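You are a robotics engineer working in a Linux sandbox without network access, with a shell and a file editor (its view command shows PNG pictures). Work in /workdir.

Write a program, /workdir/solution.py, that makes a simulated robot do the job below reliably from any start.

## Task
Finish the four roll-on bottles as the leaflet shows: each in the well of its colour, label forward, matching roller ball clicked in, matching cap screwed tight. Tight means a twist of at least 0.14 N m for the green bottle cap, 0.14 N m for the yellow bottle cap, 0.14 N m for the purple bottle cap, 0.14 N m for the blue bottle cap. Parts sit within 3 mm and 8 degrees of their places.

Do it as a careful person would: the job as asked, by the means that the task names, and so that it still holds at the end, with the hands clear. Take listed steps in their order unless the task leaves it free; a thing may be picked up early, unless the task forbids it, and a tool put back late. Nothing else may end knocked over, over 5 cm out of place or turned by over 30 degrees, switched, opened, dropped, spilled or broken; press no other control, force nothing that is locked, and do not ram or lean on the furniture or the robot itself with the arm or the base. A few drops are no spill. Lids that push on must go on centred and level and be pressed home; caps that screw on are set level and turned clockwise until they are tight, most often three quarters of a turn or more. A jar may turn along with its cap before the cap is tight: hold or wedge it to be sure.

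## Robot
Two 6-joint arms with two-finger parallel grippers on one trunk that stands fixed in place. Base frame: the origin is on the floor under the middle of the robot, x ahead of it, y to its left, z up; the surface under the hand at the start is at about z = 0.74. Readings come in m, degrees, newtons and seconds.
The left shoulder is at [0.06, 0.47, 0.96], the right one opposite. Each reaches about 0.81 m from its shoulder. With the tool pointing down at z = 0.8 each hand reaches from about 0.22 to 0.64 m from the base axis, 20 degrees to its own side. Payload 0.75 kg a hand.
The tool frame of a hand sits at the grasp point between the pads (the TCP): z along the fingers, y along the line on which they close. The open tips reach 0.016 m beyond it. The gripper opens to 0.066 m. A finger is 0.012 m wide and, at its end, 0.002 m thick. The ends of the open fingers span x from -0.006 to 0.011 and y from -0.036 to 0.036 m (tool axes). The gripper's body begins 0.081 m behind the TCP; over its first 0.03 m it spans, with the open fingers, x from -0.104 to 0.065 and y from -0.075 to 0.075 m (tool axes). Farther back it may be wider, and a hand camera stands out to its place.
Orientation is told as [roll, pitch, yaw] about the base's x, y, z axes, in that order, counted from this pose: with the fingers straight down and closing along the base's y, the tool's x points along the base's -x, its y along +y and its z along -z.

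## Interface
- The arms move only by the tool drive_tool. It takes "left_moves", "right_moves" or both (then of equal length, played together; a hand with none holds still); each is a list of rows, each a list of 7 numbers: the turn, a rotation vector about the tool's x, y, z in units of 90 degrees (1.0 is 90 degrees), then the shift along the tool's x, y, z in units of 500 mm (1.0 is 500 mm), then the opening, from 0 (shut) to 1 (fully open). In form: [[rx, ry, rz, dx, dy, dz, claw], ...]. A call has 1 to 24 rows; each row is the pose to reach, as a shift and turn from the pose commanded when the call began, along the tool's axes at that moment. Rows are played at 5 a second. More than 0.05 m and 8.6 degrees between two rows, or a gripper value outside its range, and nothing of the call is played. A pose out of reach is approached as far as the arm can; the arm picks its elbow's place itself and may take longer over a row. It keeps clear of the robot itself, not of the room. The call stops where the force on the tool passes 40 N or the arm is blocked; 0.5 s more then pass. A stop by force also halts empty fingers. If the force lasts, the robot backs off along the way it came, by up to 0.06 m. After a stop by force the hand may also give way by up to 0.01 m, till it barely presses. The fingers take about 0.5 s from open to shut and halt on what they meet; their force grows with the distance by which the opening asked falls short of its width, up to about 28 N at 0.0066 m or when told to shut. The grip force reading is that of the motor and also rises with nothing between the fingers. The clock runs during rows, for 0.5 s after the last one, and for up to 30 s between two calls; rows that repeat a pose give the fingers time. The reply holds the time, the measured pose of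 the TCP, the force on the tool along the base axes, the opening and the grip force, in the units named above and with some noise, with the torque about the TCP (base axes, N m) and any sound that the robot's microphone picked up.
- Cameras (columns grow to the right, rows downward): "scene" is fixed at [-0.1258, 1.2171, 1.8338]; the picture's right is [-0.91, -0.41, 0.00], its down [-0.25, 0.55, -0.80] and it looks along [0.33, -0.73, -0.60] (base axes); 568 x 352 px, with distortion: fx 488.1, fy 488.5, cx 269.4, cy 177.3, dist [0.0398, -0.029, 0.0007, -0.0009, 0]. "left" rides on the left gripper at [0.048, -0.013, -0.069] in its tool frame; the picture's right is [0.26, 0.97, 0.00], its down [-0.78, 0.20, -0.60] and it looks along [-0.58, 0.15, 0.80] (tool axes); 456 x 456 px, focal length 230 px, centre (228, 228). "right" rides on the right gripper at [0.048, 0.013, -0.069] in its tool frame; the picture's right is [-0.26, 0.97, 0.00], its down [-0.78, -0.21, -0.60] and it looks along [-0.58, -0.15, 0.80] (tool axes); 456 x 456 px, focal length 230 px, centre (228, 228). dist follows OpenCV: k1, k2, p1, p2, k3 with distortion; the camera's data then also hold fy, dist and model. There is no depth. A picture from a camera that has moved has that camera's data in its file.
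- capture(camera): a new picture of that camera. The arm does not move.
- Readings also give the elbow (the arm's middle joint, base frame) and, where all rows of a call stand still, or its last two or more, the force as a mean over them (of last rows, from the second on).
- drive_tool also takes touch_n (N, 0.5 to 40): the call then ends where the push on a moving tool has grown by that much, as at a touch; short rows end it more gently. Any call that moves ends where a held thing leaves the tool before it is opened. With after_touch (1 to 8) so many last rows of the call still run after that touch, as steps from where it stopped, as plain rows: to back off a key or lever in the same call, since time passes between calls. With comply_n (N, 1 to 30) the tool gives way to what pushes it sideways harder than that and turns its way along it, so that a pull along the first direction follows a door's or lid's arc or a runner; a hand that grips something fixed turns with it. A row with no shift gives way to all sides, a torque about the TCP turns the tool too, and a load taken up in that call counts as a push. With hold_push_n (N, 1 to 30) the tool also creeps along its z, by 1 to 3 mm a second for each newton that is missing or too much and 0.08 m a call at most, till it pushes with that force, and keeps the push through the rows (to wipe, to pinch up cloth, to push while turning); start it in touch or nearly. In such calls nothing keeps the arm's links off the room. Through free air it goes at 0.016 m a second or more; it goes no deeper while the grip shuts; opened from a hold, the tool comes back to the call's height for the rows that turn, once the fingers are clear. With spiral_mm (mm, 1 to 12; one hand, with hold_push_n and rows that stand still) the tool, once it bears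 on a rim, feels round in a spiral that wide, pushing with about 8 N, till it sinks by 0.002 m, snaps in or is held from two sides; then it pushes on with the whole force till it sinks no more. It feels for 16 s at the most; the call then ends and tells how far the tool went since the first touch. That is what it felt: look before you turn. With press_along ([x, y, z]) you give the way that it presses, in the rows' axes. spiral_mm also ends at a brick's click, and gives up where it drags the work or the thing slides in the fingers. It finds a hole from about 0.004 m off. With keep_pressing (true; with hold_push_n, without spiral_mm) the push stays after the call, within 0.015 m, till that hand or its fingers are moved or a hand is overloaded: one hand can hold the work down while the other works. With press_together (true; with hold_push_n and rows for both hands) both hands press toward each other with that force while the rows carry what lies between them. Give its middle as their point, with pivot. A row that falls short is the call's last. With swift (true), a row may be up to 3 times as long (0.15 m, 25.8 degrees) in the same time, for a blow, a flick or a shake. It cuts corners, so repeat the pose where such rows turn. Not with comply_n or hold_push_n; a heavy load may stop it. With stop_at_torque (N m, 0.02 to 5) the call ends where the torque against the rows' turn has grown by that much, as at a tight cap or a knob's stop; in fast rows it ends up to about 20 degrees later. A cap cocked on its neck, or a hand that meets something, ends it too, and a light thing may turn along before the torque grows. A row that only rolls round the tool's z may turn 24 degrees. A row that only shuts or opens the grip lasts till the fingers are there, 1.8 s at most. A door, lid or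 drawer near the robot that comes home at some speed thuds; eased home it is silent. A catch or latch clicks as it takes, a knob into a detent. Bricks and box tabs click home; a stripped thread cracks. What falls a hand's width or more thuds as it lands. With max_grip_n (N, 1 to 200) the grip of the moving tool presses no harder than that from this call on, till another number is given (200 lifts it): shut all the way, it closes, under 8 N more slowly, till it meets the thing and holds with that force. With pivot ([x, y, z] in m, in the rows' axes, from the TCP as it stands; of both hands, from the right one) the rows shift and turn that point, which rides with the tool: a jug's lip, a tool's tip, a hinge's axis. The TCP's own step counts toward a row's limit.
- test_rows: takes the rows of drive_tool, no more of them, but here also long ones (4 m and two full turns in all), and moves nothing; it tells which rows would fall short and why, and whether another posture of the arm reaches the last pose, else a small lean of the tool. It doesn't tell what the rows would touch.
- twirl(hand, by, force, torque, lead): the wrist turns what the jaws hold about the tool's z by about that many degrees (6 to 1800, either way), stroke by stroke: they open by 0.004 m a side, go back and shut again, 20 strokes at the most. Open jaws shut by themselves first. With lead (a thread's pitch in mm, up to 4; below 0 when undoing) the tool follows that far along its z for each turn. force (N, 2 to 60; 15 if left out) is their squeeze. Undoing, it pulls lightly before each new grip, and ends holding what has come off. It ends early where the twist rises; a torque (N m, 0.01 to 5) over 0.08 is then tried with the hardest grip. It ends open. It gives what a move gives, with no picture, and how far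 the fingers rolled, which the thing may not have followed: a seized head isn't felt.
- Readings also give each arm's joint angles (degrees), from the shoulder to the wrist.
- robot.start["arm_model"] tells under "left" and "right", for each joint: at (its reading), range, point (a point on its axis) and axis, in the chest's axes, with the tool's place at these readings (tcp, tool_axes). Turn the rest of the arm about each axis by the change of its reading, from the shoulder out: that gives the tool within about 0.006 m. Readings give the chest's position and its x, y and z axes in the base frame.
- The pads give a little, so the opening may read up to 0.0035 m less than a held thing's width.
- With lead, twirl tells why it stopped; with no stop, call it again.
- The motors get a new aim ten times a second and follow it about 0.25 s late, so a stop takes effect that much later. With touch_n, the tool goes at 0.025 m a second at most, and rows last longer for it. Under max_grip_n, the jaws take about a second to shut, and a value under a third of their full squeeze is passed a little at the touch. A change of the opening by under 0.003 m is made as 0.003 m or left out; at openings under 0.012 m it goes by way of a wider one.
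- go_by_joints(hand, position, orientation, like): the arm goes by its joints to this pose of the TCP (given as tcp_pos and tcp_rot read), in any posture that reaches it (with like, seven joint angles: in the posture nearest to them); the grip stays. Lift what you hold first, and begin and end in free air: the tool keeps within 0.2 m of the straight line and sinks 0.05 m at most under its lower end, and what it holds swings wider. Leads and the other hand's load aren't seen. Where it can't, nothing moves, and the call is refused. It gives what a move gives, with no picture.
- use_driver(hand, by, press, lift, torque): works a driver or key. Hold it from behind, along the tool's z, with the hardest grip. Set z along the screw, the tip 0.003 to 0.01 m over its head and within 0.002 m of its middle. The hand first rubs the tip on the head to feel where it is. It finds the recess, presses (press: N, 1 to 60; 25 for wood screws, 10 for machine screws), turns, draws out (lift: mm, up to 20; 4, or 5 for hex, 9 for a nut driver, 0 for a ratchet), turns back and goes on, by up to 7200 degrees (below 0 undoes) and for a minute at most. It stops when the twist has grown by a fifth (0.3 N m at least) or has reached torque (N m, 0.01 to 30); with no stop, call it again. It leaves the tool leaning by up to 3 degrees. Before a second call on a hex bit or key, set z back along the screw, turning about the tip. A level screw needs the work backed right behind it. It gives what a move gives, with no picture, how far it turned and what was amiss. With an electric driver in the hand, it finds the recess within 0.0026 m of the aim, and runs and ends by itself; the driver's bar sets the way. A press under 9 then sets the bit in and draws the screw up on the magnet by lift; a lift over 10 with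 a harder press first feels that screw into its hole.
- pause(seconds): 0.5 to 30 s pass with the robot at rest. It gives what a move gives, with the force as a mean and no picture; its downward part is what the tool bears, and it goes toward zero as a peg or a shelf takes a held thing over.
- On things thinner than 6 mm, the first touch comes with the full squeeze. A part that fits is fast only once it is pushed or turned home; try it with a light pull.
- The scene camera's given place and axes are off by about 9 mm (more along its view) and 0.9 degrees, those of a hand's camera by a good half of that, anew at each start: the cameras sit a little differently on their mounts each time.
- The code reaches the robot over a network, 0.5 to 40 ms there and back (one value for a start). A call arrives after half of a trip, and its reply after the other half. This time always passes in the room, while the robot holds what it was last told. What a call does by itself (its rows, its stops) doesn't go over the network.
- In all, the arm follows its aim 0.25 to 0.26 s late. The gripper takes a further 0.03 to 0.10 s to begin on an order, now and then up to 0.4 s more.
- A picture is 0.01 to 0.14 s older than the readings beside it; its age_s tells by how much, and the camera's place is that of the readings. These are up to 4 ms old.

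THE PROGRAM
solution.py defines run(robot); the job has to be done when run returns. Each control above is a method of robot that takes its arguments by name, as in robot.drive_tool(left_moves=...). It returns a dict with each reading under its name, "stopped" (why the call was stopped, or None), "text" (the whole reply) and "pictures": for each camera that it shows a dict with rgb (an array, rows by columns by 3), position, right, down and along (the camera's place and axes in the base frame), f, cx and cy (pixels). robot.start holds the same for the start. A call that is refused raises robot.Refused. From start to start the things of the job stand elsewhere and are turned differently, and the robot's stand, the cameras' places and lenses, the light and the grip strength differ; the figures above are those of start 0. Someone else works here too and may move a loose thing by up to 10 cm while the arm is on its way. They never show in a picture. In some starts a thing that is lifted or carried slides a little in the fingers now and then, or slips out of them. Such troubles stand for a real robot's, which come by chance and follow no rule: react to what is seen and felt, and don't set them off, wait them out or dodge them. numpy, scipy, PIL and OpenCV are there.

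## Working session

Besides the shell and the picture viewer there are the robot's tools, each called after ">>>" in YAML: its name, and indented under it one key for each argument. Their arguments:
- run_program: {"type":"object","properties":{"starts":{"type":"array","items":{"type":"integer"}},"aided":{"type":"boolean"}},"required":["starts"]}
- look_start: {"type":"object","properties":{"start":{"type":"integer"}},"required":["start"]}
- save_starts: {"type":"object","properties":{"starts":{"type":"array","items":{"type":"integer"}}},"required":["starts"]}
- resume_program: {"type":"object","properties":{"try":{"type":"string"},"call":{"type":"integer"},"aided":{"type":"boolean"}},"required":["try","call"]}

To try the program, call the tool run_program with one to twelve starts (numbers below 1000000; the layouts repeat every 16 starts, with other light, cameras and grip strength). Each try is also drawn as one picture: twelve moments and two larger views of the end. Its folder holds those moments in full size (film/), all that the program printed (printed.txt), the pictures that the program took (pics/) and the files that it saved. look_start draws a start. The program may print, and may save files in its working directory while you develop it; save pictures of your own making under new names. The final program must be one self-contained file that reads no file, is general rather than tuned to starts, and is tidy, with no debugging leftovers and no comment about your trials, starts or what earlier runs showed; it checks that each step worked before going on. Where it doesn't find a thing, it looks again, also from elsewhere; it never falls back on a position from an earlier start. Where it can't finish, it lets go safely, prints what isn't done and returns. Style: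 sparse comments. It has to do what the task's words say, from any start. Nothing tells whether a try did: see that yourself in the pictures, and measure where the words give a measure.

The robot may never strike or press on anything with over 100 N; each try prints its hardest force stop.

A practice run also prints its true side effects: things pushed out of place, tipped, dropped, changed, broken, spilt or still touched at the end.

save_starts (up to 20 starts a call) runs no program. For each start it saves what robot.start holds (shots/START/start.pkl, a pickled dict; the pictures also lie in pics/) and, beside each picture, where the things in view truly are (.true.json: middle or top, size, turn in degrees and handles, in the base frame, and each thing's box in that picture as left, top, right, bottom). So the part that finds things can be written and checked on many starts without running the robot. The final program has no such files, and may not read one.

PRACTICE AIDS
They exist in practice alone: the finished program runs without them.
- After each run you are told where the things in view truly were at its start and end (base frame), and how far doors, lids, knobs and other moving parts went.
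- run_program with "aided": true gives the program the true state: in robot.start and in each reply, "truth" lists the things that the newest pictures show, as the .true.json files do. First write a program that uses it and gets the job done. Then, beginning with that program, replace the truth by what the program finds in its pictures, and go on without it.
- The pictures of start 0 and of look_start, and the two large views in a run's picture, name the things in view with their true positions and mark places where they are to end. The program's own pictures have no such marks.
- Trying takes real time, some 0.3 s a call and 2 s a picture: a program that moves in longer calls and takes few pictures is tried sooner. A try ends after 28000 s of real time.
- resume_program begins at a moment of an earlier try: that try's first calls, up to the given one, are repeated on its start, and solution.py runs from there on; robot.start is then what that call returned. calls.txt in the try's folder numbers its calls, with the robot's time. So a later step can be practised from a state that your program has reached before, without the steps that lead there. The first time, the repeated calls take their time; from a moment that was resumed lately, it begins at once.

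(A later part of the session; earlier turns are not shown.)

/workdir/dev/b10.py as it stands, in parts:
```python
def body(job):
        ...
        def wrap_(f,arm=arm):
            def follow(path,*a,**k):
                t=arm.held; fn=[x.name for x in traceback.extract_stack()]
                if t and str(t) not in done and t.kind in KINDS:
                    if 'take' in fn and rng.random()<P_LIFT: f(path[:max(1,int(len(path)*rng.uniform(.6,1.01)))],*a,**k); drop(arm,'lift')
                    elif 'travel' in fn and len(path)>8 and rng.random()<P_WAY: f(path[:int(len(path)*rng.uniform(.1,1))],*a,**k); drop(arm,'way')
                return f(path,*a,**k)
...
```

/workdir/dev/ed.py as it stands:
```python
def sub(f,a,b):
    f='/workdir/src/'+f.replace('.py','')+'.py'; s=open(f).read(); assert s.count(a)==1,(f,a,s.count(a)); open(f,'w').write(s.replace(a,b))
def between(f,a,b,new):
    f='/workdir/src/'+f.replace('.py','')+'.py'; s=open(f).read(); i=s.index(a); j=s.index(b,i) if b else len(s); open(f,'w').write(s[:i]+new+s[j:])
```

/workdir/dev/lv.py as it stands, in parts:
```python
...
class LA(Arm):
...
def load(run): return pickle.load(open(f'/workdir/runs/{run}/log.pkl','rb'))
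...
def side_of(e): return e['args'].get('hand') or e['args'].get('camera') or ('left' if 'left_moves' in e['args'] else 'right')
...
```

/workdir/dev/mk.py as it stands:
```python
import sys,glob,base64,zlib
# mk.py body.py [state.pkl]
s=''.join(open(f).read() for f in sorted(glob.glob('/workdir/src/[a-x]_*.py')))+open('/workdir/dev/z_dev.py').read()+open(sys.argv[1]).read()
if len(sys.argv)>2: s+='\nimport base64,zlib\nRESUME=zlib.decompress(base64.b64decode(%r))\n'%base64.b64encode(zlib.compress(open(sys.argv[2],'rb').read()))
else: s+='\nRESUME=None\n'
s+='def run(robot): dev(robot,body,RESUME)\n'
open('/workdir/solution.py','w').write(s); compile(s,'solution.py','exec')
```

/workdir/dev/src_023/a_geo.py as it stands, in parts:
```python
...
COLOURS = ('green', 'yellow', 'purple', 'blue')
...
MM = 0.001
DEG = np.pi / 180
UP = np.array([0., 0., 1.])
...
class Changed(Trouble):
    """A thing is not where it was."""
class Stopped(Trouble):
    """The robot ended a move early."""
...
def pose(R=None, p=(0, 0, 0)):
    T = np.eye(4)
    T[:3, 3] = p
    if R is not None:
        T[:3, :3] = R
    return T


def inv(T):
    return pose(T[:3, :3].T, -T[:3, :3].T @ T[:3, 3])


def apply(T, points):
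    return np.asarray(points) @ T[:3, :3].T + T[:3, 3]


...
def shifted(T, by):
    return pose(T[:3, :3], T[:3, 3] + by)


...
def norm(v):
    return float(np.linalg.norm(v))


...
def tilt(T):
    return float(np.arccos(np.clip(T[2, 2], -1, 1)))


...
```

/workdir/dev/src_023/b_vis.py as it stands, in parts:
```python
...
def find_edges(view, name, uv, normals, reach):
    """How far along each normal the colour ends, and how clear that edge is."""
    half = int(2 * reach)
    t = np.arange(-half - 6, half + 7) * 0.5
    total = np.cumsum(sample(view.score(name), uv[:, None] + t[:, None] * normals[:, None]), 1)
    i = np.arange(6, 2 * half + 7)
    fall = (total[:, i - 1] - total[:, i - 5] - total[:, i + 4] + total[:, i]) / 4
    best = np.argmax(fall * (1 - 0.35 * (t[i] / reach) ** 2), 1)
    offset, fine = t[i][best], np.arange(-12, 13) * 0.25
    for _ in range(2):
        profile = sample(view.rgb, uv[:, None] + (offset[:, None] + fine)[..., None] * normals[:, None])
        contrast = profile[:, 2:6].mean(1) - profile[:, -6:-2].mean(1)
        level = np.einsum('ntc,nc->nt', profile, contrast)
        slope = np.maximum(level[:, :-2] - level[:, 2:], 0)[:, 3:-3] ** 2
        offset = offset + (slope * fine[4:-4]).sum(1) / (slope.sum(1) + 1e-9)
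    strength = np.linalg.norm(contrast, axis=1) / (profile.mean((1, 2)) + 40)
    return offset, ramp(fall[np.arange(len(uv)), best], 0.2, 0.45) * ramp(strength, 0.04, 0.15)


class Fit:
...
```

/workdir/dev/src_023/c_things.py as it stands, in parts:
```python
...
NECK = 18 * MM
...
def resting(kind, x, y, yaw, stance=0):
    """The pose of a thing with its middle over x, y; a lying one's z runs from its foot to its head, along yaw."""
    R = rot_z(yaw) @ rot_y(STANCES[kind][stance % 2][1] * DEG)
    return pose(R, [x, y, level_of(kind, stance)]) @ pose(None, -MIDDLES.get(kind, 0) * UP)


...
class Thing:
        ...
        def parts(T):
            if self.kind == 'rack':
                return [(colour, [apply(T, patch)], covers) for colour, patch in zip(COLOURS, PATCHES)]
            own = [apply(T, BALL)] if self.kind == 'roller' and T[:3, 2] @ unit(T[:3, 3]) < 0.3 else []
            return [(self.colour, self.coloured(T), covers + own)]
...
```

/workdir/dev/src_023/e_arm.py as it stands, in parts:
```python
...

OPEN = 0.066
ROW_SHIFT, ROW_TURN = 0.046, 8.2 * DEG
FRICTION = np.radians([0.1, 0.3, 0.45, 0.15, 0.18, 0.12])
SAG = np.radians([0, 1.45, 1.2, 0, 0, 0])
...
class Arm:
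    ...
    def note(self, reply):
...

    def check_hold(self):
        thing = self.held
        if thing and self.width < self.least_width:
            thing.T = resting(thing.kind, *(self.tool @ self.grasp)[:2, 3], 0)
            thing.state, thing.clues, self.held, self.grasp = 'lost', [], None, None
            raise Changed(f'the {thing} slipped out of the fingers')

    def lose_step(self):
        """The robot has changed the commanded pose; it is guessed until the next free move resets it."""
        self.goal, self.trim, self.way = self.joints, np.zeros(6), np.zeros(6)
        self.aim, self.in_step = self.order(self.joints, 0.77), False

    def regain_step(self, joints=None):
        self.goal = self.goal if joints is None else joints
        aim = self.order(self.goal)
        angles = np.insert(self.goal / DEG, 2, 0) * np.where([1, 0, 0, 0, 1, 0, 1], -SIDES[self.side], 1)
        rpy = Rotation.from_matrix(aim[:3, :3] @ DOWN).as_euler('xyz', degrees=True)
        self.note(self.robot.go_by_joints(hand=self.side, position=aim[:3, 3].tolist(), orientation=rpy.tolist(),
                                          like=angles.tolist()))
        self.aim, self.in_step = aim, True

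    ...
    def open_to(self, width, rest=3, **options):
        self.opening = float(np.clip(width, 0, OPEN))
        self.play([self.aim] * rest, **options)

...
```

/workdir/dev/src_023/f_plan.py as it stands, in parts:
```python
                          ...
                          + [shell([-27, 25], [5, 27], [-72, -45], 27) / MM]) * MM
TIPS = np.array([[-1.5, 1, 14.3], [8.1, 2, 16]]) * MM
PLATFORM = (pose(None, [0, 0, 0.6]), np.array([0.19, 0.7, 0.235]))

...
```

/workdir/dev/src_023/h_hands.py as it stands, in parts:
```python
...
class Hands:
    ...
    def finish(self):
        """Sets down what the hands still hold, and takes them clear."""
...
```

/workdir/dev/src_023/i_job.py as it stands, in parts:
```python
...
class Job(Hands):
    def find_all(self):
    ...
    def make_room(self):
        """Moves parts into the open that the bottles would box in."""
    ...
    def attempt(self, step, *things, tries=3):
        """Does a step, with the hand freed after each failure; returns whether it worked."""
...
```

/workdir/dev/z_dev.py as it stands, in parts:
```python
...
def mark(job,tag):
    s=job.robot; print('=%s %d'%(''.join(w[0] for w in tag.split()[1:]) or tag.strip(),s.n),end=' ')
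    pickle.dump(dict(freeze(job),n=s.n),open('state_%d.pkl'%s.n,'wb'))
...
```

```bash
cd /workdir && python3 dev/lv.py 025_start55 184 196 | cut -c1-330; python3 - <<'EOF'
import pickle
for run,a,b in (('025_start55',187,193),('025_start52',193,196)):
    L=pickle.load(open(f'/workdir/runs/{run}/log.pkl','rb'))
    for e in L:
        if a<=e['n']<=b:
            r=e['reply']; print(e['n'],e['name'],[ (t['centre'],t['tilt']) for t in r.get('truth') or [] if t['name'] in('purple roll-on bottle' if '55' in run else 'yellow roll-on bottle',)], [l for l in r['text'].split('\n') if not l.startswith(('left_','right_','chest','time_s'))])
EOF
grep -n "slipped\|left the tool" runs/022_start1009/printed.txt | head; ls runs/022_start1009
```

```text
184 LOOK left set_on/insert/fetch/take/look
185 l set_on/insert/fetch/take/move 3 t305 p [505.7 139.7  67.7] err [ 0.1  0.6 -0.5] 0.3 F [-1.   0.8  1.4] Tz 0.02 w42.9 g0 
186 LOOK left set_on/insert/fetch/take/look
187 l set_on/insert/fetch/take/lower/move 3 t306 p [505.  138.3  54.1] err [-0.5 -0.8 -0.1] 0.5 F [ 0.6 -1.3  1.9] Tz -0.01 w42.9 g0 
188 l set_on/insert/fetch/take/lower/move 2 t307 p [504.9 139.6  45.8] err [-0.6  0.5 -0.4] 0.2 F [0.  0.5 1.9] Tz 0.01 w42.9 g0 
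189 l set_on/insert/fetch/take/open_to 1 t308 p [505.  139.7  45.4] err [-0.5  0.6 -0.8] 0.2 F [-4.1  3.6  4.1] Tz 0.01 w29.0 g31 
190 l set_on/insert/fetch/take/move 4 t311 p [506.3 139.6  86.9] err [0.8 0.5 0.7] 0.1 F [ 1.9 -2.3  0.6] Tz -0.01 w0.0 g22 stopped in row 4 (left hand): the held thing left the tool; the commanded pose is now the measured one
191 r set_on/insert/fetch/take/move 0 t312 p [ 268.2 -449.5  279. ] err [-1.6  0.4 -1.1] 0.2 F [ 0.2 -0.5  0.1] Tz 0.00 w66.0 g0 
192 l nd/find/look_down/look_at/travel/regain_step 0 t313 p [506.  139.8  86.8] err [-0.1  0.1 -0.2] 0.1 F [ 2.7 -2.7  0.8] Tz 0.00 w0.0 g22 stopped (left hand): the held thing left the tool; the commanded pose is now the measured one
193 l ert/fetch/find/find/look_down/look_at/travel 4 t314 p [485.8 173.1 114.3] err [-2.2  0.2 -5.3] 0.7 F [ 5.9 -4.5 -1.3] Tz 0.02 w65.6 g0 
194 LOOK left set_on/insert/fetch/find/find/look_down/look_at/look
195 l rt/fetch/look_round/look_down/look_at/travel 3 t316 p [453.4 186.6 115.9] err [-2.5 -0.1 -3.6] 0.6 F [ 6.1 -4.4 -1.8] Tz -0.03 w65.6 g0 
196 LOOK left set_on/insert/fetch/look_round/look_down/look_at/look
187 drive_tool [([0.502, 0.142, 0.777], 0)] ["left joints allow a turn about the tool's z of: [180.0, -160.0]"]
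188 drive_tool [([0.502, 0.142, 0.777], 0)] ["left joints allow a turn about the tool's z of: [180.0, -160.0]"]
189 drive_tool [([0.502, 0.141, 0.777], 0)] ["left joints allow a turn about the tool's z of: [180.0, -160.0]"]
190 drive_tool [([0.446, 0.181, 0.755], 90)] ["left joints allow a turn about the tool's z of: [180.0, -160.0]", 'stopped in row 4 (left hand): the held thing left the tool; the commanded pose is now the measured one']
191 pause [([0.446, 0.181, 0.755], 90)] []
192 go_by_joints [([0.446, 0.181, 0.755], 90)] ['stopped (left hand): the held thing left the tool; the commanded pose is now the measured one']
193 drive_tool [([0.446, 0.181, 0.755], 90)] ["left joints allow a turn about the tool's z of: [170.0, -170.0]"]
193 drive_tool [([0.524, 0.147, 0.777], 0)] ["left joints allow a turn about the tool's z of: [200.0, -140.0]"]
194 drive_tool [([0.526, 0.145, 0.781], 3)] ["left joints allow a turn about the tool's z of: [200.0, -140.0]"]
195 drive_tool [([0.526, 0.143, 0.777], 0)] ["left joints allow a turn about the tool's z of: [210.0, -130.0]"]
196 capture [([0.526, 0.143, 0.777], 0)] ['taken']
1:the purple bottle slipped out of the fingers
calls.txt
film
film.png
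pics
printed.txt
solution.py
```

```bash
cd /workdir && python3 dev/lv.py 025_start55 196 236 | cut -c1-200; python3 - <<'EOF'
import pickle
L=pickle.load(open(f'/workdir/runs/025_start55/log.pkl','rb'))
for e in L:
    if 196<=e['n']<=236:
        r=e['reply']; print(e['n'],[ (t['centre'],t['tilt'],t['yaw']) for t in r.get('truth') or [] if t['name'] in('purple roll-on bottle',)],end=' ')
EOF
python3 dev/lv.py 025_start55 196 226 p
```

```text
196 LOOK left set_on/insert/fetch/look_round/look_down/look_at/look
197 l set_on/insert/fetch/take/travel 24 t322 p [435.1 173.7  73.2] err [ -1.9 -17.2   5. ] 15.0 F [ 4.6 -3.  -3.3] Tz -0.08 w65.6 g0 
198 l set_on/insert/fetch/take/travel 4 t323 p [435.5 191.6  64.6] err [-1.6  0.7 -3.7] 0.8 F [ 3.2 -1.9 -5.3] Tz -0.09 w65.6 g0 
199 LOOK left set_on/insert/fetch/take/look
200 l set_on/insert/fetch/take/move 3 t325 p [437.3 191.2  38. ] err [ 0.2  0.7 -2.4] 0.5 F [-3.2  0.6  3.2] Tz 0.03 w43.6 g0 
201 LOOK left set_on/insert/fetch/take/look
202 l set_on/insert/fetch/take/lower/move 3 t326 p [436.6 190.5  26.2] err [-0.5 -0.1 -0.2] 0.3 F [-2.3  1.8  2.2] Tz 0.00 w43.6 g0 
203 l set_on/insert/fetch/take/lower/move 2 t327 p [437.3 190.6  18.3] err [ 0.2 -0.  -0.1] 0.1 F [-2.8  2.3  2.5] Tz -0.01 w43.6 g0 
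204 l set_on/insert/fetch/take/open_to 1 t328 p [438.3 190.2  18.5] err [ 1.2 -0.4  0. ] 0.3 F [-1.4  1.5  2.7] Tz 0.02 w29.5 g30 
205 l set_on/insert/fetch/take/move 3 t329 p [435.5 191.9  54.8] err [-1.6  1.3 -3.6] 0.6 F [ 3.4 -0.6 -4.8] Tz -0.03 w29.5 g31 
206 LOOK left set_on/insert/fetch/take/look
207 l set_on/insert/fetch/put_down/travel 24 t335 p [341.6  49.5 104.8] err [ 5.4 51.3 13.7] 30.2 F [-2.1  5.4  0.2] Tz -0.04 w29.0 g30 
208 l set_on/insert/fetch/put_down/travel 11 t338 p [334.2   0.4  87.6] err [-2.1  2.2 -3.6] 0.5 F [-0.3 -0.8  0.7] Tz 0.10 w29.0 g30 
209 LOOK left set_on/insert/fetch/put_down/look
210 l recover/relax/move 2 t339 p [332.8   1.9  82.4] err [-1.1  1.9 -5.2] 0.5 F [-0.7  1.7  0.3] Tz -0.01 w29.0 g30 
211 l recover/move 7 t341 p [331.    2.4 127.4] err [-1.6  0.4 -5.1] 0.8 F [ 0.2 -1.5 -4.3] Tz -0.13 w29.0 g30 
212 LOOK left recover/put_aside/look
213 l recover/put_aside/put_down/travel 4 t342 p [337.1   1.9  86.1] err [-1.9  1.5 -5.4] 0.7 F [ 1.6 -6.  -4.1] Tz 0.06 w29.0 g30 
214 LOOK left recover/put_aside/put_down/look
215 l recover/put_aside/put_down/lower/move 6 t344 p [336.8   3.7  58.4] err [-2.2  3.3 -5.1] 0.9 F [-0.6  2.   1.6] Tz 0.12 w29.0 g30 
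216 l recover/put_aside/put_down/lower/move 3 t345 p [338.9  -2.1  52.8] err [-0.1 -2.5  2.3] 0.3 F [-2.2  5.1  4.2] Tz 0.08 w29.0 g30 
217 l recover/put_aside/put_down/let_go/open_to 1 t346 p [339.6  -3.4  52.1] err [ 0.6 -3.8  1.7] 0.6 F [-0.9  1.7  1.5] Tz 0.15 w40.0 g0 
218 l recover/put_aside/put_down/let_go/move 4 t348 p [339.3  -3.5 101.8] err [ 0.6 -1.4 -1.1] 0.2 F [ 0.7 -0.9 -2.7] Tz -0.09 w40.0 g0 
219 l ert/fetch/examine/look_at/travel/park/travel 21 t353 p [268.4 448.5 278.3] err [-1.4 -1.6 -1.8] 0.6 F [ 3.  -1.2  1.1] Tz 0.02 w40.0 g0 
220 r set_on/insert/fetch/examine/look_at/travel 24 t358 p [369.6 -15.4  91.1] err [ 1.6 -0.8 25.2] 0.6 F [-2.4 -1.2  1.5] Tz 0.09 w66.0 g0 
221 r set_on/insert/fetch/examine/look_at/travel 3 t359 p [370.3 -14.5  65.3] err [ 2.3  0.1 -0.5] 0.4 F [0.5 0.2 1.7] Tz 0.08 w66.0 g0 
222 LOOK right set_on/insert/fetch/examine/look_at/look
223 r set_on/insert/fetch/examine/look_at/travel 24 t365 p [327.5 -11.4 119. ] err [ 16.5 -21.2  53.2] 83.1 F [-4.  -7.5 -0.1] Tz 0.00 w66.0 g0 
224 r set_on/insert/fetch/examine/look_at/travel 19 t369 p [310.3  11.   65.8] err [-0.7  1.3 -0. ] 0.1 F [-0.1  0.2  1.1] Tz -0.05 w66.0 g0 
225 LOOK right set_on/insert/fetch/examine/look_at/look
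226 r set_on/insert/fetch/take/travel 18 t374 p [345.2  -3.   96.3] err [ 2.6 -1.3 -0.4] 0.4 F [0.1 0.8 3.1] Tz -0.01 w66.0 g0 
227 LOOK right set_on/insert/fetch/take/look
228 r set_on/insert/fetch/take/move 3 t375 p [344.4  -3.6  68. ] err [ 1.9 -1.5 -0.8] 0.5 F [0.5 0.4 3.3] Tz -0.01 w42.9 g0 
229 LOOK right set_on/insert/fetch/take/look
230 r set_on/insert/fetch/take/lower/move 3 t376 p [342.5  -2.3  54.7] err [ 0.  -0.2 -0.1] 0.3 F [0.5 0.6 2.4] Tz -0.02 w42.9 g0 
231 r set_on/insert/fetch/take/lower/move 2 t377 p [342.6  -0.9  47.4] err [0.1 1.2 0.7] 0.1 F [-3.7 -4.7  1.5] Tz 0.01 w42.9 g0 
232 r set_on/insert/fetch/take/open_to 1 t378 p [343.   -0.1  47.1] err [0.5 1.9 0.4] 0.2 F [-1.4 -2.2  3.5] Tz 0.01 w29.0 g31 
233 r set_on/insert/fetch/take/move 4 t379 p [343.4  -1.1  85.7] err [ 0.9  1.  -1.1] 0.2 F [ 0.7  0.6 -3.9] Tz 0.01 w29.0 g31 
234 LOOK right set_on/insert/fetch/take/look
235 r set_on/insert/hover/travel 23 t385 p [462.3 -65.8 101.9] err [ 0.4 -0.7 -1.4] 0.4 F [-0.3 -0.8  1.2] Tz 0.03 w29.0 g32 
236 LOOK right set_on/insert/hover/look
196 [([0.446, 0.181, 0.755], 90, 119.0)] 197 [([0.446, 0.181, 0.755], 90, 119.0)] 198 [([0.446, 0.181, 0.755], 90, 119.0)] 199 [([0.446, 0.181, 0.755], 90, 119.0)] 200 [([0.446, 0.181, 0.755], 90, 119.0)] 201 [([0.446, 0.181, 0.755], 90, 119.0)] 202 [([0.446, 0.181, 0.755], 90, 119.0)] 203 [([0.446, 0.181, 0.755], 90, 119.0)] 204 [([0.447, 0.18, 0.757], 90, 47.0)] 205 [([0.444, 0.182, 0.793], 89, 42.0)] 206 [([0.444, 0.182, 0.793], 89, 42.0)] 207 [([0.338, 0.048, 0.829], 19, -156.0)] 208 [([0.336, 0.002, 0.812], 6, -171.0)] 209 [([0.336, 0.002, 0.812], 6, -171.0)] 210 [([0.334, 0.004, 0.807], 6, -171.0)] 211 [([0.332, 0.005, 0.852], 5, -172.0)] 212 [([0.332, 0.005, 0.852], 5, -172.0)] 213 [([0.337, 0.003, 0.811], 1, -180.0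)] 214 [([0.337, 0.003, 0.811], 1, -180.0)] 215 [([0.336, 0.005, 0.783], 1, -180.0)] 216 [([0.339, -0.001, 0.777], 1, 180.0)] 217 [([0.338, -0.001, 0.777], 0, 180.0)] 218 [([0.338, -0.001, 0.777], 0, 180.0)] 219 [([0.338, -0.001, 0.777], 0, 180.0)] 220 [([0.338, -0.001, 0.777], 0, 180.0)] 221 [([0.338, -0.001, 0.777], 0, 180.0)] 222 [([0.338, -0.001, 0.777], 0, 180.0)] 223 [([0.338, -0.001, 0.777], 0, 180.0)] 224 [([0.338, -0.001, 0.777], 0, 180.0)] 225 [([0.338, -0.001, 0.777], 0, 180.0)] 226 [([0.338, -0.001, 0.777], 0, 180.0)] 227 [([0.338, -0.001, 0.777], 0, 180.0)] 228 [([0.338, -0.001, 0.777], 0, 180.0)] 229 [([0.338, -0.001, 0.777], 0, 180.0)] 230 [([0.338, -0.001, 0.777], 0, 180.0)] 231 [([0.338, -0.001, 0.777], 0, 180.0)] 232 [([0.339, 0.001, 0.777], 0, 180.0)] 233 [([0.338, 0.0, 0.816], 0, 179.0)] 234 [([0.338, 0.0, 0.816], 0, 179.0)] 235 [([0.46, -0.067, 0.832], 0, -90.0)] 236 [([0.46, -0.067, 0.832], 0, -90.0)] 
```

View /workdir/v/a.png

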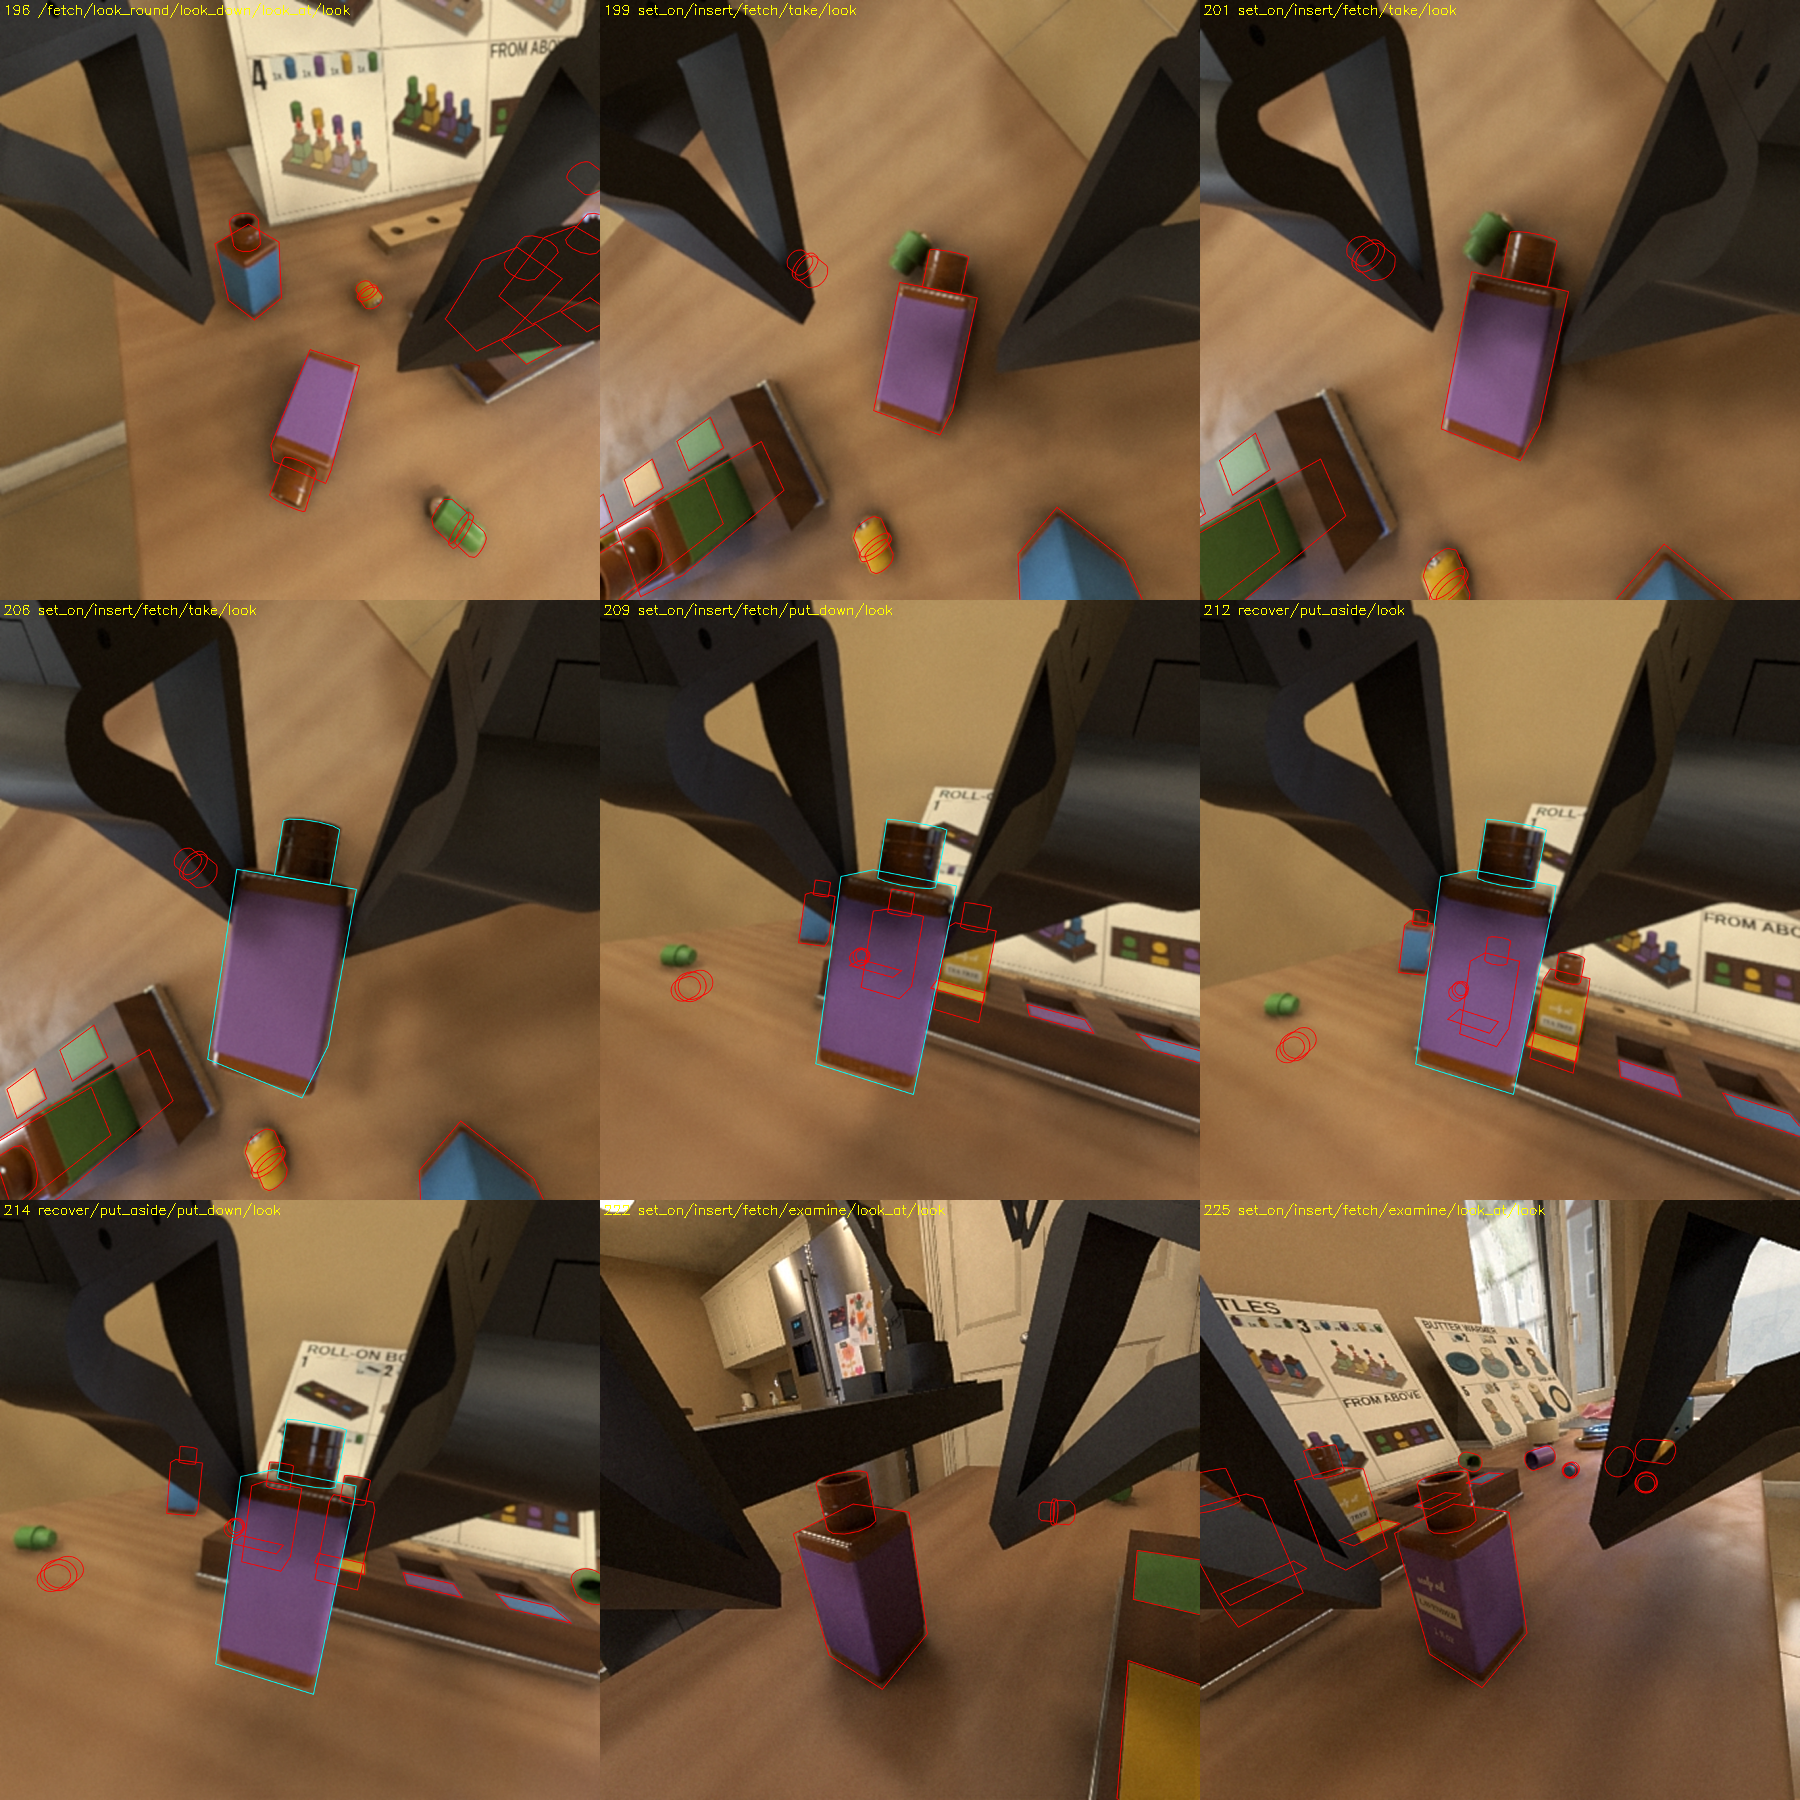

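```bash
cd /workdir && python3 - <<'EOF'
exec(open('dev/ed.py').read())
between('e_arm','    def check_hold(self):','    def lose_step','''    def check_hold(self):
        thing = self.held
        if not thing or self.width > self.least_width:
            return
        T = self.tool @ self.grasp
        if thing.kind == 'bottle' and abs(self.width - NECK) < 3 * MM and tilt(T) < 30 * DEG:
            tips = apply(inv(self.grasp), TIPS)[:, 2].min()
            self.grasp, self.least_width = self.grasp @ pose(None, (tips - 63 * MM) * UP), NECK - 6 * MM
            raise Changed(f'the {thing} has slid and hangs by its neck')
        thing.T = resting(thing.kind, *T[:2, 3], 0)
        thing.state, thing.clues, self.held, self.grasp = 'lost', [], None, None
        raise Changed(f'the {thing} slipped out of the fingers')

''')
between('e_arm','        self.note(self.robot.go_by_joints(','    def follow','''        for _ in range(2):
            self.note(self.robot.go_by_joints(hand=self.side, position=aim[:3, 3].tolist(), orientation=rpy.tolist(),
                                              like=angles.tolist()))
            if not self.reply['stopped']:
                self.aim, self.in_step = aim, True
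                return
        self.lose_step()
        raise Stopped(self.reply['stopped'])

''')
sub('f_plan','TIPS = np.array([[-1.5, 1, 14.3], [8.1, 2, 16]]) * MM\n','')
sub('e_arm','OPEN = 0.066\n','OPEN = 0.066\nTIPS = np.array([[-1.5, 1, 14.3], [8.1, 2, 16]]) * MM\n')
EOF
cat > dev/b11.py <<'EOF'

def body(job):
    # lets bottles slide to the neck in the lift
    done=set()
    for arm in job.arms:
        def wrap_(f,arm=arm):
            def move(T,*a,**k):
                t=arm.held; fn=[x.name for x in traceback.extract_stack()]
                if t and t.kind=='bottle' and str(t) not in done and 'take' in fn:
                    done.add(str(t)); w=arm.least_width; arm.least_width=0
                    arm.open_to(.04,2); f(shifted(T,-(.004+.004*len(done)%.008)*UP)); arm.open_to(0,3); arm.least_width=w; print('\nNECK',t,'#%d'%job.robot.n,'%.1f'%(arm.width/MM),end=' ')
                return f(T,*a,**k)
            return move
        arm.move=wrap_(arm.move)
    job.find_all(); job.make_room(); mark(job,'x')
    for c in COLOURS:
        t=job.world.parts['bottle',c]; print(job.attempt(job.set_on,t),job.robot.n,end=' ')
    job.finish()
EOF
python3 dev/mk.py dev/b11.py
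```

```text
(no output)
```

>>> run_program:
  starts: [56,57]
  aided: true

```text
start 56: the program ran to its end; ended at 377 s after 252 calls; force stops 0; side effects: none; picture: runs/026_start56/film.png
truly, at the start (base frame, m): bottle rack middle [0.517, -0.023, 0.756], turned -91.0 degrees; green roll-on bottle middle [0.585, 0.262, 0.777], turned 81.0 degrees; yellow roll-on bottle middle [0.448, 0.281, 0.777], turned -87.0 degrees; purple roll-on bottle middle [0.34, 0.198, 0.777], turned 39.0 degrees; blue roll-on bottle middle [0.436, 0.049, 0.777], turned -111.0 degrees; green roller ball insert middle [0.359, 0.072, 0.748], turned 125.0 degrees; green bottle cap middle [0.594, -0.269, 0.752], turned -129.0 degrees; yellow roller ball insert middle [0.496, 0.184, 0.749], turned -87.0 degrees; yellow bottle cap middle [0.451, -0.233, 0.752], turned -177.0 degrees; purple roller ball insert middle [0.395, 0.26, 0.749], turned -15.0 degrees; purple bottle cap middle [0.519, -0.212, 0.752], turned 45.0 degrees; blue roller ball insert middle [0.52, 0.27, 0.748], turned 123.0 degrees; blue bottle cap middle [0.364, -0.046, 0.752], turned -10.0 degrees; warmer chimney middle [0.39, -0.37, 0.767], turned -90.0 degrees; brass collar middle [0.485, -0.335, 0.747], turned -90.0 degrees; roller holder middle [0.625, 0.01, 0.746], turned -90.0 degrees
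truly, at the end (base frame, m): bottle rack middle [0.517, -0.023, 0.756], turned -91.0 degrees; green roll-on bottle middle [0.524, 0.059, 0.787], turned -91.0 degrees; yellow roll-on bottle middle [0.524, 0.005, 0.787], turned -91.0 degrees; purple roll-on bottle middle [0.523, -0.05, 0.787], turned -91.0 degrees; blue roll-on bottle middle [0.522, -0.106, 0.787], turned -91.0 degrees; green roller ball insert middle [0.359, 0.072, 0.748], turned 125.0 degrees; green bottle cap middle [0.594, -0.269, 0.752], turned -129.0 degrees; yellow roller ball insert middle [0.496, 0.184, 0.749], turned -87.0 degrees; yellow bottle cap middle [0.451, -0.233, 0.752], turned -177.0 degrees; purple bottle cap middle [0.519, -0.212, 0.752], turned 45.0 degrees; blue bottle cap middle [0.364, -0.046, 0.752], turned -10.0 degrees; warmer chimney middle [0.39, -0.37, 0.767], turned -90.0 degrees; tea light middle [0.38, -0.46, 0.748], turned -90.0 degrees; warmer base middle [0.5, -0.44, 0.747], turned -90.0 degrees; brass collar middle [0.485, -0.335, 0.747], turned -90.0 degrees; melting cup middle [0.59, -0.365, 0.762], turned -90.0 degrees
=x 48 
NECK green bottle #61 17.0 the green bottle has slid and hangs by its neck
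True 83 
NECK yellow bottle #93 17.0 the yellow bottle has slid and hangs by its neck
the yellow bottle cannot be held over its seat
True 151 
NECK purple bottle #162 17.0 the purple bottle has slid and hangs by its neck
the purple bottle cannot be held over its seat
True 218 
NECK blue bottle #230 17.0 the blue bottle has slid and hangs by its neck
True 251

start 57: the program ran to its end; ended at 268 s after 173 calls; force stops 0; side effects: none; picture: runs/026_start57/film.png
truly, at the start (base frame, m): bottle rack middle [0.411, 0.003, 0.756], turned 176.0 degrees; green roll-on bottle middle [0.403, 0.241, 0.777], turned -118.0 degrees; yellow roll-on bottle middle [0.289, 0.169, 0.777], turned -68.0 degrees; purple roll-on bottle middle [0.377, -0.093, 0.777], turned 152.0 degrees; blue roll-on bottle middle [0.566, 0.225, 0.777], turned -90.0 degrees; green roller ball insert middle [0.546, 0.135, 0.748], turned 161.0 degrees; green bottle cap middle [0.427, -0.236, 0.752], turned 47.0 degrees; yellow roller ball insert middle [0.498, -0.272, 0.749], turned -50.0 degrees; yellow bottle cap middle [0.31, -0.095, 0.752], turned -98.0 degrees; purple roller ball insert middle [0.422, 0.115, 0.749], turned -93.0 degrees; purple bottle cap middle [0.534, -0.208, 0.752], turned -44.0 degrees; blue roller ball insert middle [0.461, -0.086, 0.748], turned 100.0 degrees; blue bottle cap middle [0.55, -0.263, 0.752], turned -23.0 degrees; warmer chimney middle [0.34, -0.42, 0.767], turned -90.0 degrees; brass collar middle [0.435, -0.385, 0.747], turned -90.0 degrees; roller holder middle [0.575, -0.04, 0.746], turned -90.0 degrees
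truly, at the end (base frame, m): bottle rack middle [0.411, 0.003, 0.756], turned 176.0 degrees; green roll-on bottle middle [0.493, -0.01, 0.787], turned 176.0 degrees; yellow roll-on bottle middle [0.438, -0.005, 0.787], turned 176.0 degrees; purple roll-on bottle middle [0.383, -0.001, 0.787], turned 177.0 degrees; blue roll-on bottle middle [0.328, 0.002, 0.787], turned 176.0 degrees; green bottle cap middle [0.427, -0.236, 0.752], turned 47.0 degrees; yellow roller ball insert middle [0.498, -0.272, 0.749], turned -50.0 degrees; yellow bottle cap middle [0.31, -0.095, 0.752], turned -98.0 degrees; purple bottle cap middle [0.534, -0.208, 0.752], turned -44.0 degrees; blue bottle cap middle [0.55, -0.263, 0.752], turned -23.0 degrees; warmer chimney middle [0.34, -0.42, 0.767], turned -90.0 degrees; tea light middle [0.33, -0.51, 0.748], turned -90.0 degrees; brass collar middle [0.435, -0.385, 0.747], turned -90.0 degrees; warmer base middle [0.45, -0.49, 0.747], turned -90.0 degrees; melting cup middle [0.54, -0.415, 0.762], turned -90.0 degrees; melting cup lid middle [0.565, -0.51, 0.755], turned -90.0 degrees
=x 48 
NECK green bottle #61 17.3 the green bottle has slid and hangs by its neck
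True 80 
NECK yellow bottle #92 17.0 the yellow bottle has slid and hangs by its neck
True 112 
NECK purple bottle #123 17.3 the purple bottle has slid and hangs by its neck
True 144 
NECK blue bottle #155 17.0 the blue bottle has slid and hangs by its neck
True 172
```

```bash
cd /workdir && cat src/[a-y]_*.py > /tmp/s.py && python3 - <<'EOF'
import ast,re,collections
s=open('/tmp/s.py').read(); t=ast.parse(s)
uses=collections.Counter()
for n in ast.walk(t):
    if isinstance(n,ast.Name) and isinstance(n.ctx,ast.Load): uses[n.id]+=1
    if isinstance(n,ast.Attribute) and isinstance(n.ctx,ast.Load): uses[n.attr]+=1
for n in ast.walk(t):
    if isinstance(n,(ast.FunctionDef,ast.ClassDef)) and not uses[n.name] and not n.name.startswith('__'): print('def',n.name)
    if isinstance(n,ast.Name) and isinstance(n.ctx,ast.Store) and not uses[n.id] and n.id!='_': print('var',n.id,n.lineno)
    if isinstance(n,ast.Attribute) and isinstance(n.ctx,ast.Store) and not uses[n.attr]: print('attr',n.attr,n.lineno)
    if isinstance(n,ast.FunctionDef):
        loads={x.id for x in ast.walk(n) if isinstance(x,ast.Name) and isinstance(x.ctx,ast.Load)}
        for a in n.args.args:
            if a.arg not in loads and a.arg!='self': print('arg',n.name,a.arg)
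        for x in ast.walk(n):
            if isinstance(x,ast.Name) and isinstance(x.ctx,ast.Store) and x.id not in loads and x.id!='_': print('local',n.name,x.id)
for i,l in enumerate(s.split('\n'),1):
    if len(l)>120: print(i,len(l),l.strip()[:140])
EOF
python3 - <<'EOF'
import pickle,glob,collections
C=collections.Counter()
for f in glob.glob('/workdir/runs/0[12]*/log.pkl'):
    try: L=pickle.load(open(f,'rb'))
    except Exception: continue
    for e in L:
        if 'reply' in e:
            for l in e['reply']['text'].split('\n'):
                if l.startswith('heard'): C[''.join(c for c in l if not c.isdigit())[:70]]+=1
for k,v in C.most_common(): print(v,k)
EOF
```

```text
arg opening_clue cap
def between
356 121 g = np.column_stack([normals, -(normals * points[:, :2]).sum(1) / points[:, 2]]) * view.f / points[:, 2:]
659 124 return Sighting(hint.view, thing, inv(camera) @ pose(thing.T[:3, :3], spot - lever), J.T @ J * hint.weight, np.zeros(6))
680 122 cameras[view] = pose(turn(slack[view][3:]) @ C[:3, :3], C[:3, 3] + slack[view][:3]), np.hstack([J, np.eye(6)])
755 123 start = best_shift(view, model, guess, lattice(search * np.array(across), search / 6) @ axes.T) if search else None
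787 127 return not (self.in_rack(place) or any((abs(apply(inv(T), [*place, TABLE + 0.01])) < half).all() for T, half in boxes))
834 121 """Poses in which a thing may be though no blob tells of it: where it last rested, in a well or on its bottle."""
864 125 return seen.T, norm(aside) < 3.5 * MM and tilt(off) < 8 * DEG and (thing.kind != 'bottle' or off[0, 0] > 0.9)
1063 121 self.follow([joints + GIVE * (self.jacobian(joints).T @ [*force, *np.cross(point - T[:3, 3], force)])], 0.005, 2)
1103 121 ([-5, 2, 16], [-27, 27, -53]), ([10, 2, 16], [20, 26, -36]),
1133 124 taken = cv2.morphologyEx(cv2.morphologyEx(taken, cv2.MORPH_OPEN, np.ones((2, 2))), cv2.MORPH_CLOSE, np.ones((3, 3)))
1268 126 stops = stops[:1] + [b for a, b in zip(stops, stops[1:-1]) if min(abs(b - a).max(), abs(b - end).max()) > DEG] + [end]
1291 129 _, best = cheapest(options, lambda o: posture_cost(*o[:2], 0.02) + o[2] + 0.3 * abs(o[0].joints_for(o[1]) - o[0].goal).max(),
1382 127 if free > 0.032 + 0.022 * stance * (kind == 'bottle') and all(norm(T[:2, 3] - [x, y]) > 0.05 for T in world.bumps):
1473 123 for spot, yaw in itertools.product(free_spots(self.world, self.around, kind, stance), np.arange(0, 360, 20) * DEG):
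1608 125 spots = sorted(itertools.product((0.3, 0.44, 0.58), np.linspace(-0.32, 0.32, 5)), key=lambda spot: norm(spot - last))
1791 121 NUDGES = 2.3 * MM * np.array([[-1, 0], [1, 0], [0, 1], [0, -1], [-1.8, 0], [1.8, 0], [-1, 1], [1, -1], [1, 1], [-1, -1]])
1902 122 """Looks at a fitted thing from its sides; returns its pose if it sits wrong, and raises Changed if it is gone."""
1987 126 arm.follow([arm.joints_for(turning_pose(cap, yaw, lean)) for yaw in np.arange(reached, first, 7.5 * DEG)], rest=0)
109 heard: snap
10 heard: thud
```

```bash
cd /workdir && cat > dev/t72.py <<'EOF'
exec(open('/workdir/dev/lv.py').read().split("if __name__")[0])
for run in sys.argv[1:]:
    L=load(run); cur=None; rows={}
    for i,e in enumerate(L):
        st=[x.split(':')[0] for x in e['stack']]
        if 'twist_cap' in st and 'relax' not in st and e['name']=='drive_tool':
            s=side_of(e); A=LA(s,e['arms'][s]); A.note(e['reply']); B=LA(s,e['arms'][s]); B.note(L[i-1]['reply'])
            c=min(COLOURS,key=lambda c:norm((e['things'][c+' cap'][1]-A.tool)[:3,3]) if e['things'][c+' cap'][1] is not None else 9)
            t=[t for t in e['reply'].get('truth') or [] if t['name']==c+' bottle cap']
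            rows.setdefault(c,[]).append('%s%s %.2f'%('S' if e['reply']['stopped'] else '-', '%.0f/%.0f'%(t[0]['yaw'],t[0]['centre'][2]*1e3) if t else '',A.torque[2]-B.torque[2]))
    for c,r in rows.items(): print(run[-2:],c,len(r),' | '.join(r[-4:]))
EOF
python3 dev/t72.py 025_start52 025_start54 025_start55 021_start41 021_start46
```

```text
52 green 6 -57/828 -0.01 | --97/827 0.01 | S170/826 0.00 | S164/826 -0.01
52 yellow 6 -77/828 0.06 | --77/827 0.00 | S-178/826 -0.02 | S-179/826 -0.07
52 purple 7 -1/827 0.05 | --134/826 0.09 | S178/826 -0.08 | S177/829 -0.04
52 blue 6 -93/828 0.02 | --62/827 0.04 | S-162/826 -0.02 | S-164/825 -0.14
54 green 6 -74/828 0.03 | --81/827 0.02 | S-179/826 -0.05 | S179/825 -0.07
54 yellow 6 -177/828 0.04 | -21/827 -0.01 | S-76/826 -0.02 | S-76/825 -0.03
54 purple 7 -84/828 0.07 | --50/826 0.04 | S-91/826 0.00 | S-93/828 0.03
54 blue 8 -58/827 0.08 | --50/827 0.18 | S-119/826 -0.07 | S-117/828 0.03
55 green 6 --141/828 0.10 | -63/827 0.04 | S-28/826 -0.07 | S-34/826 -0.05
55 yellow 7 -4/827 0.11 | --130/826 0.09 | S-173/827 0.06 | S180/829 -0.10
55 purple 6 -74/828 0.04 | --82/827 0.02 | S179/825 -0.04 | S180/825 0.02
55 blue 6 --162/828 0.05 | -43/826 0.03 | S-56/826 -0.01 | S-57/826 -0.01
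41 green 8 -86/827 0.15 | --22/826 0.15 | S-90/825 0.03 | S-88/829 -0.11
41 yellow 7 -79/827 0.04 | --57/826 0.01 | S-98/826 0.00 | S-101/829 -0.05
41 purple 6 -166/828 0.00 | -9/827 0.09 | S-90/826 -0.08 | S-90/826 -0.05
41 blue 6 -177/828 0.02 | -21/827 0.00 | S-79/825 0.03 | S-77/826 -0.08
46 green 6 -10/828 0.11 | --146/826 0.11 | S116/825 -0.12 | S115/826 0.03
46 yellow 6 -164/828 0.04 | -8/827 -0.02 | S-91/826 -0.02 | S-91/826 0.00
46 purple 6 --66/828 0.06 | -138/826 -0.03 | S45/826 -0.04 | S41/826 -0.09
46 blue 6 --54/828 0.03 | -151/826 0.05 | S51/825 -0.03 | S51/826 -0.06
```

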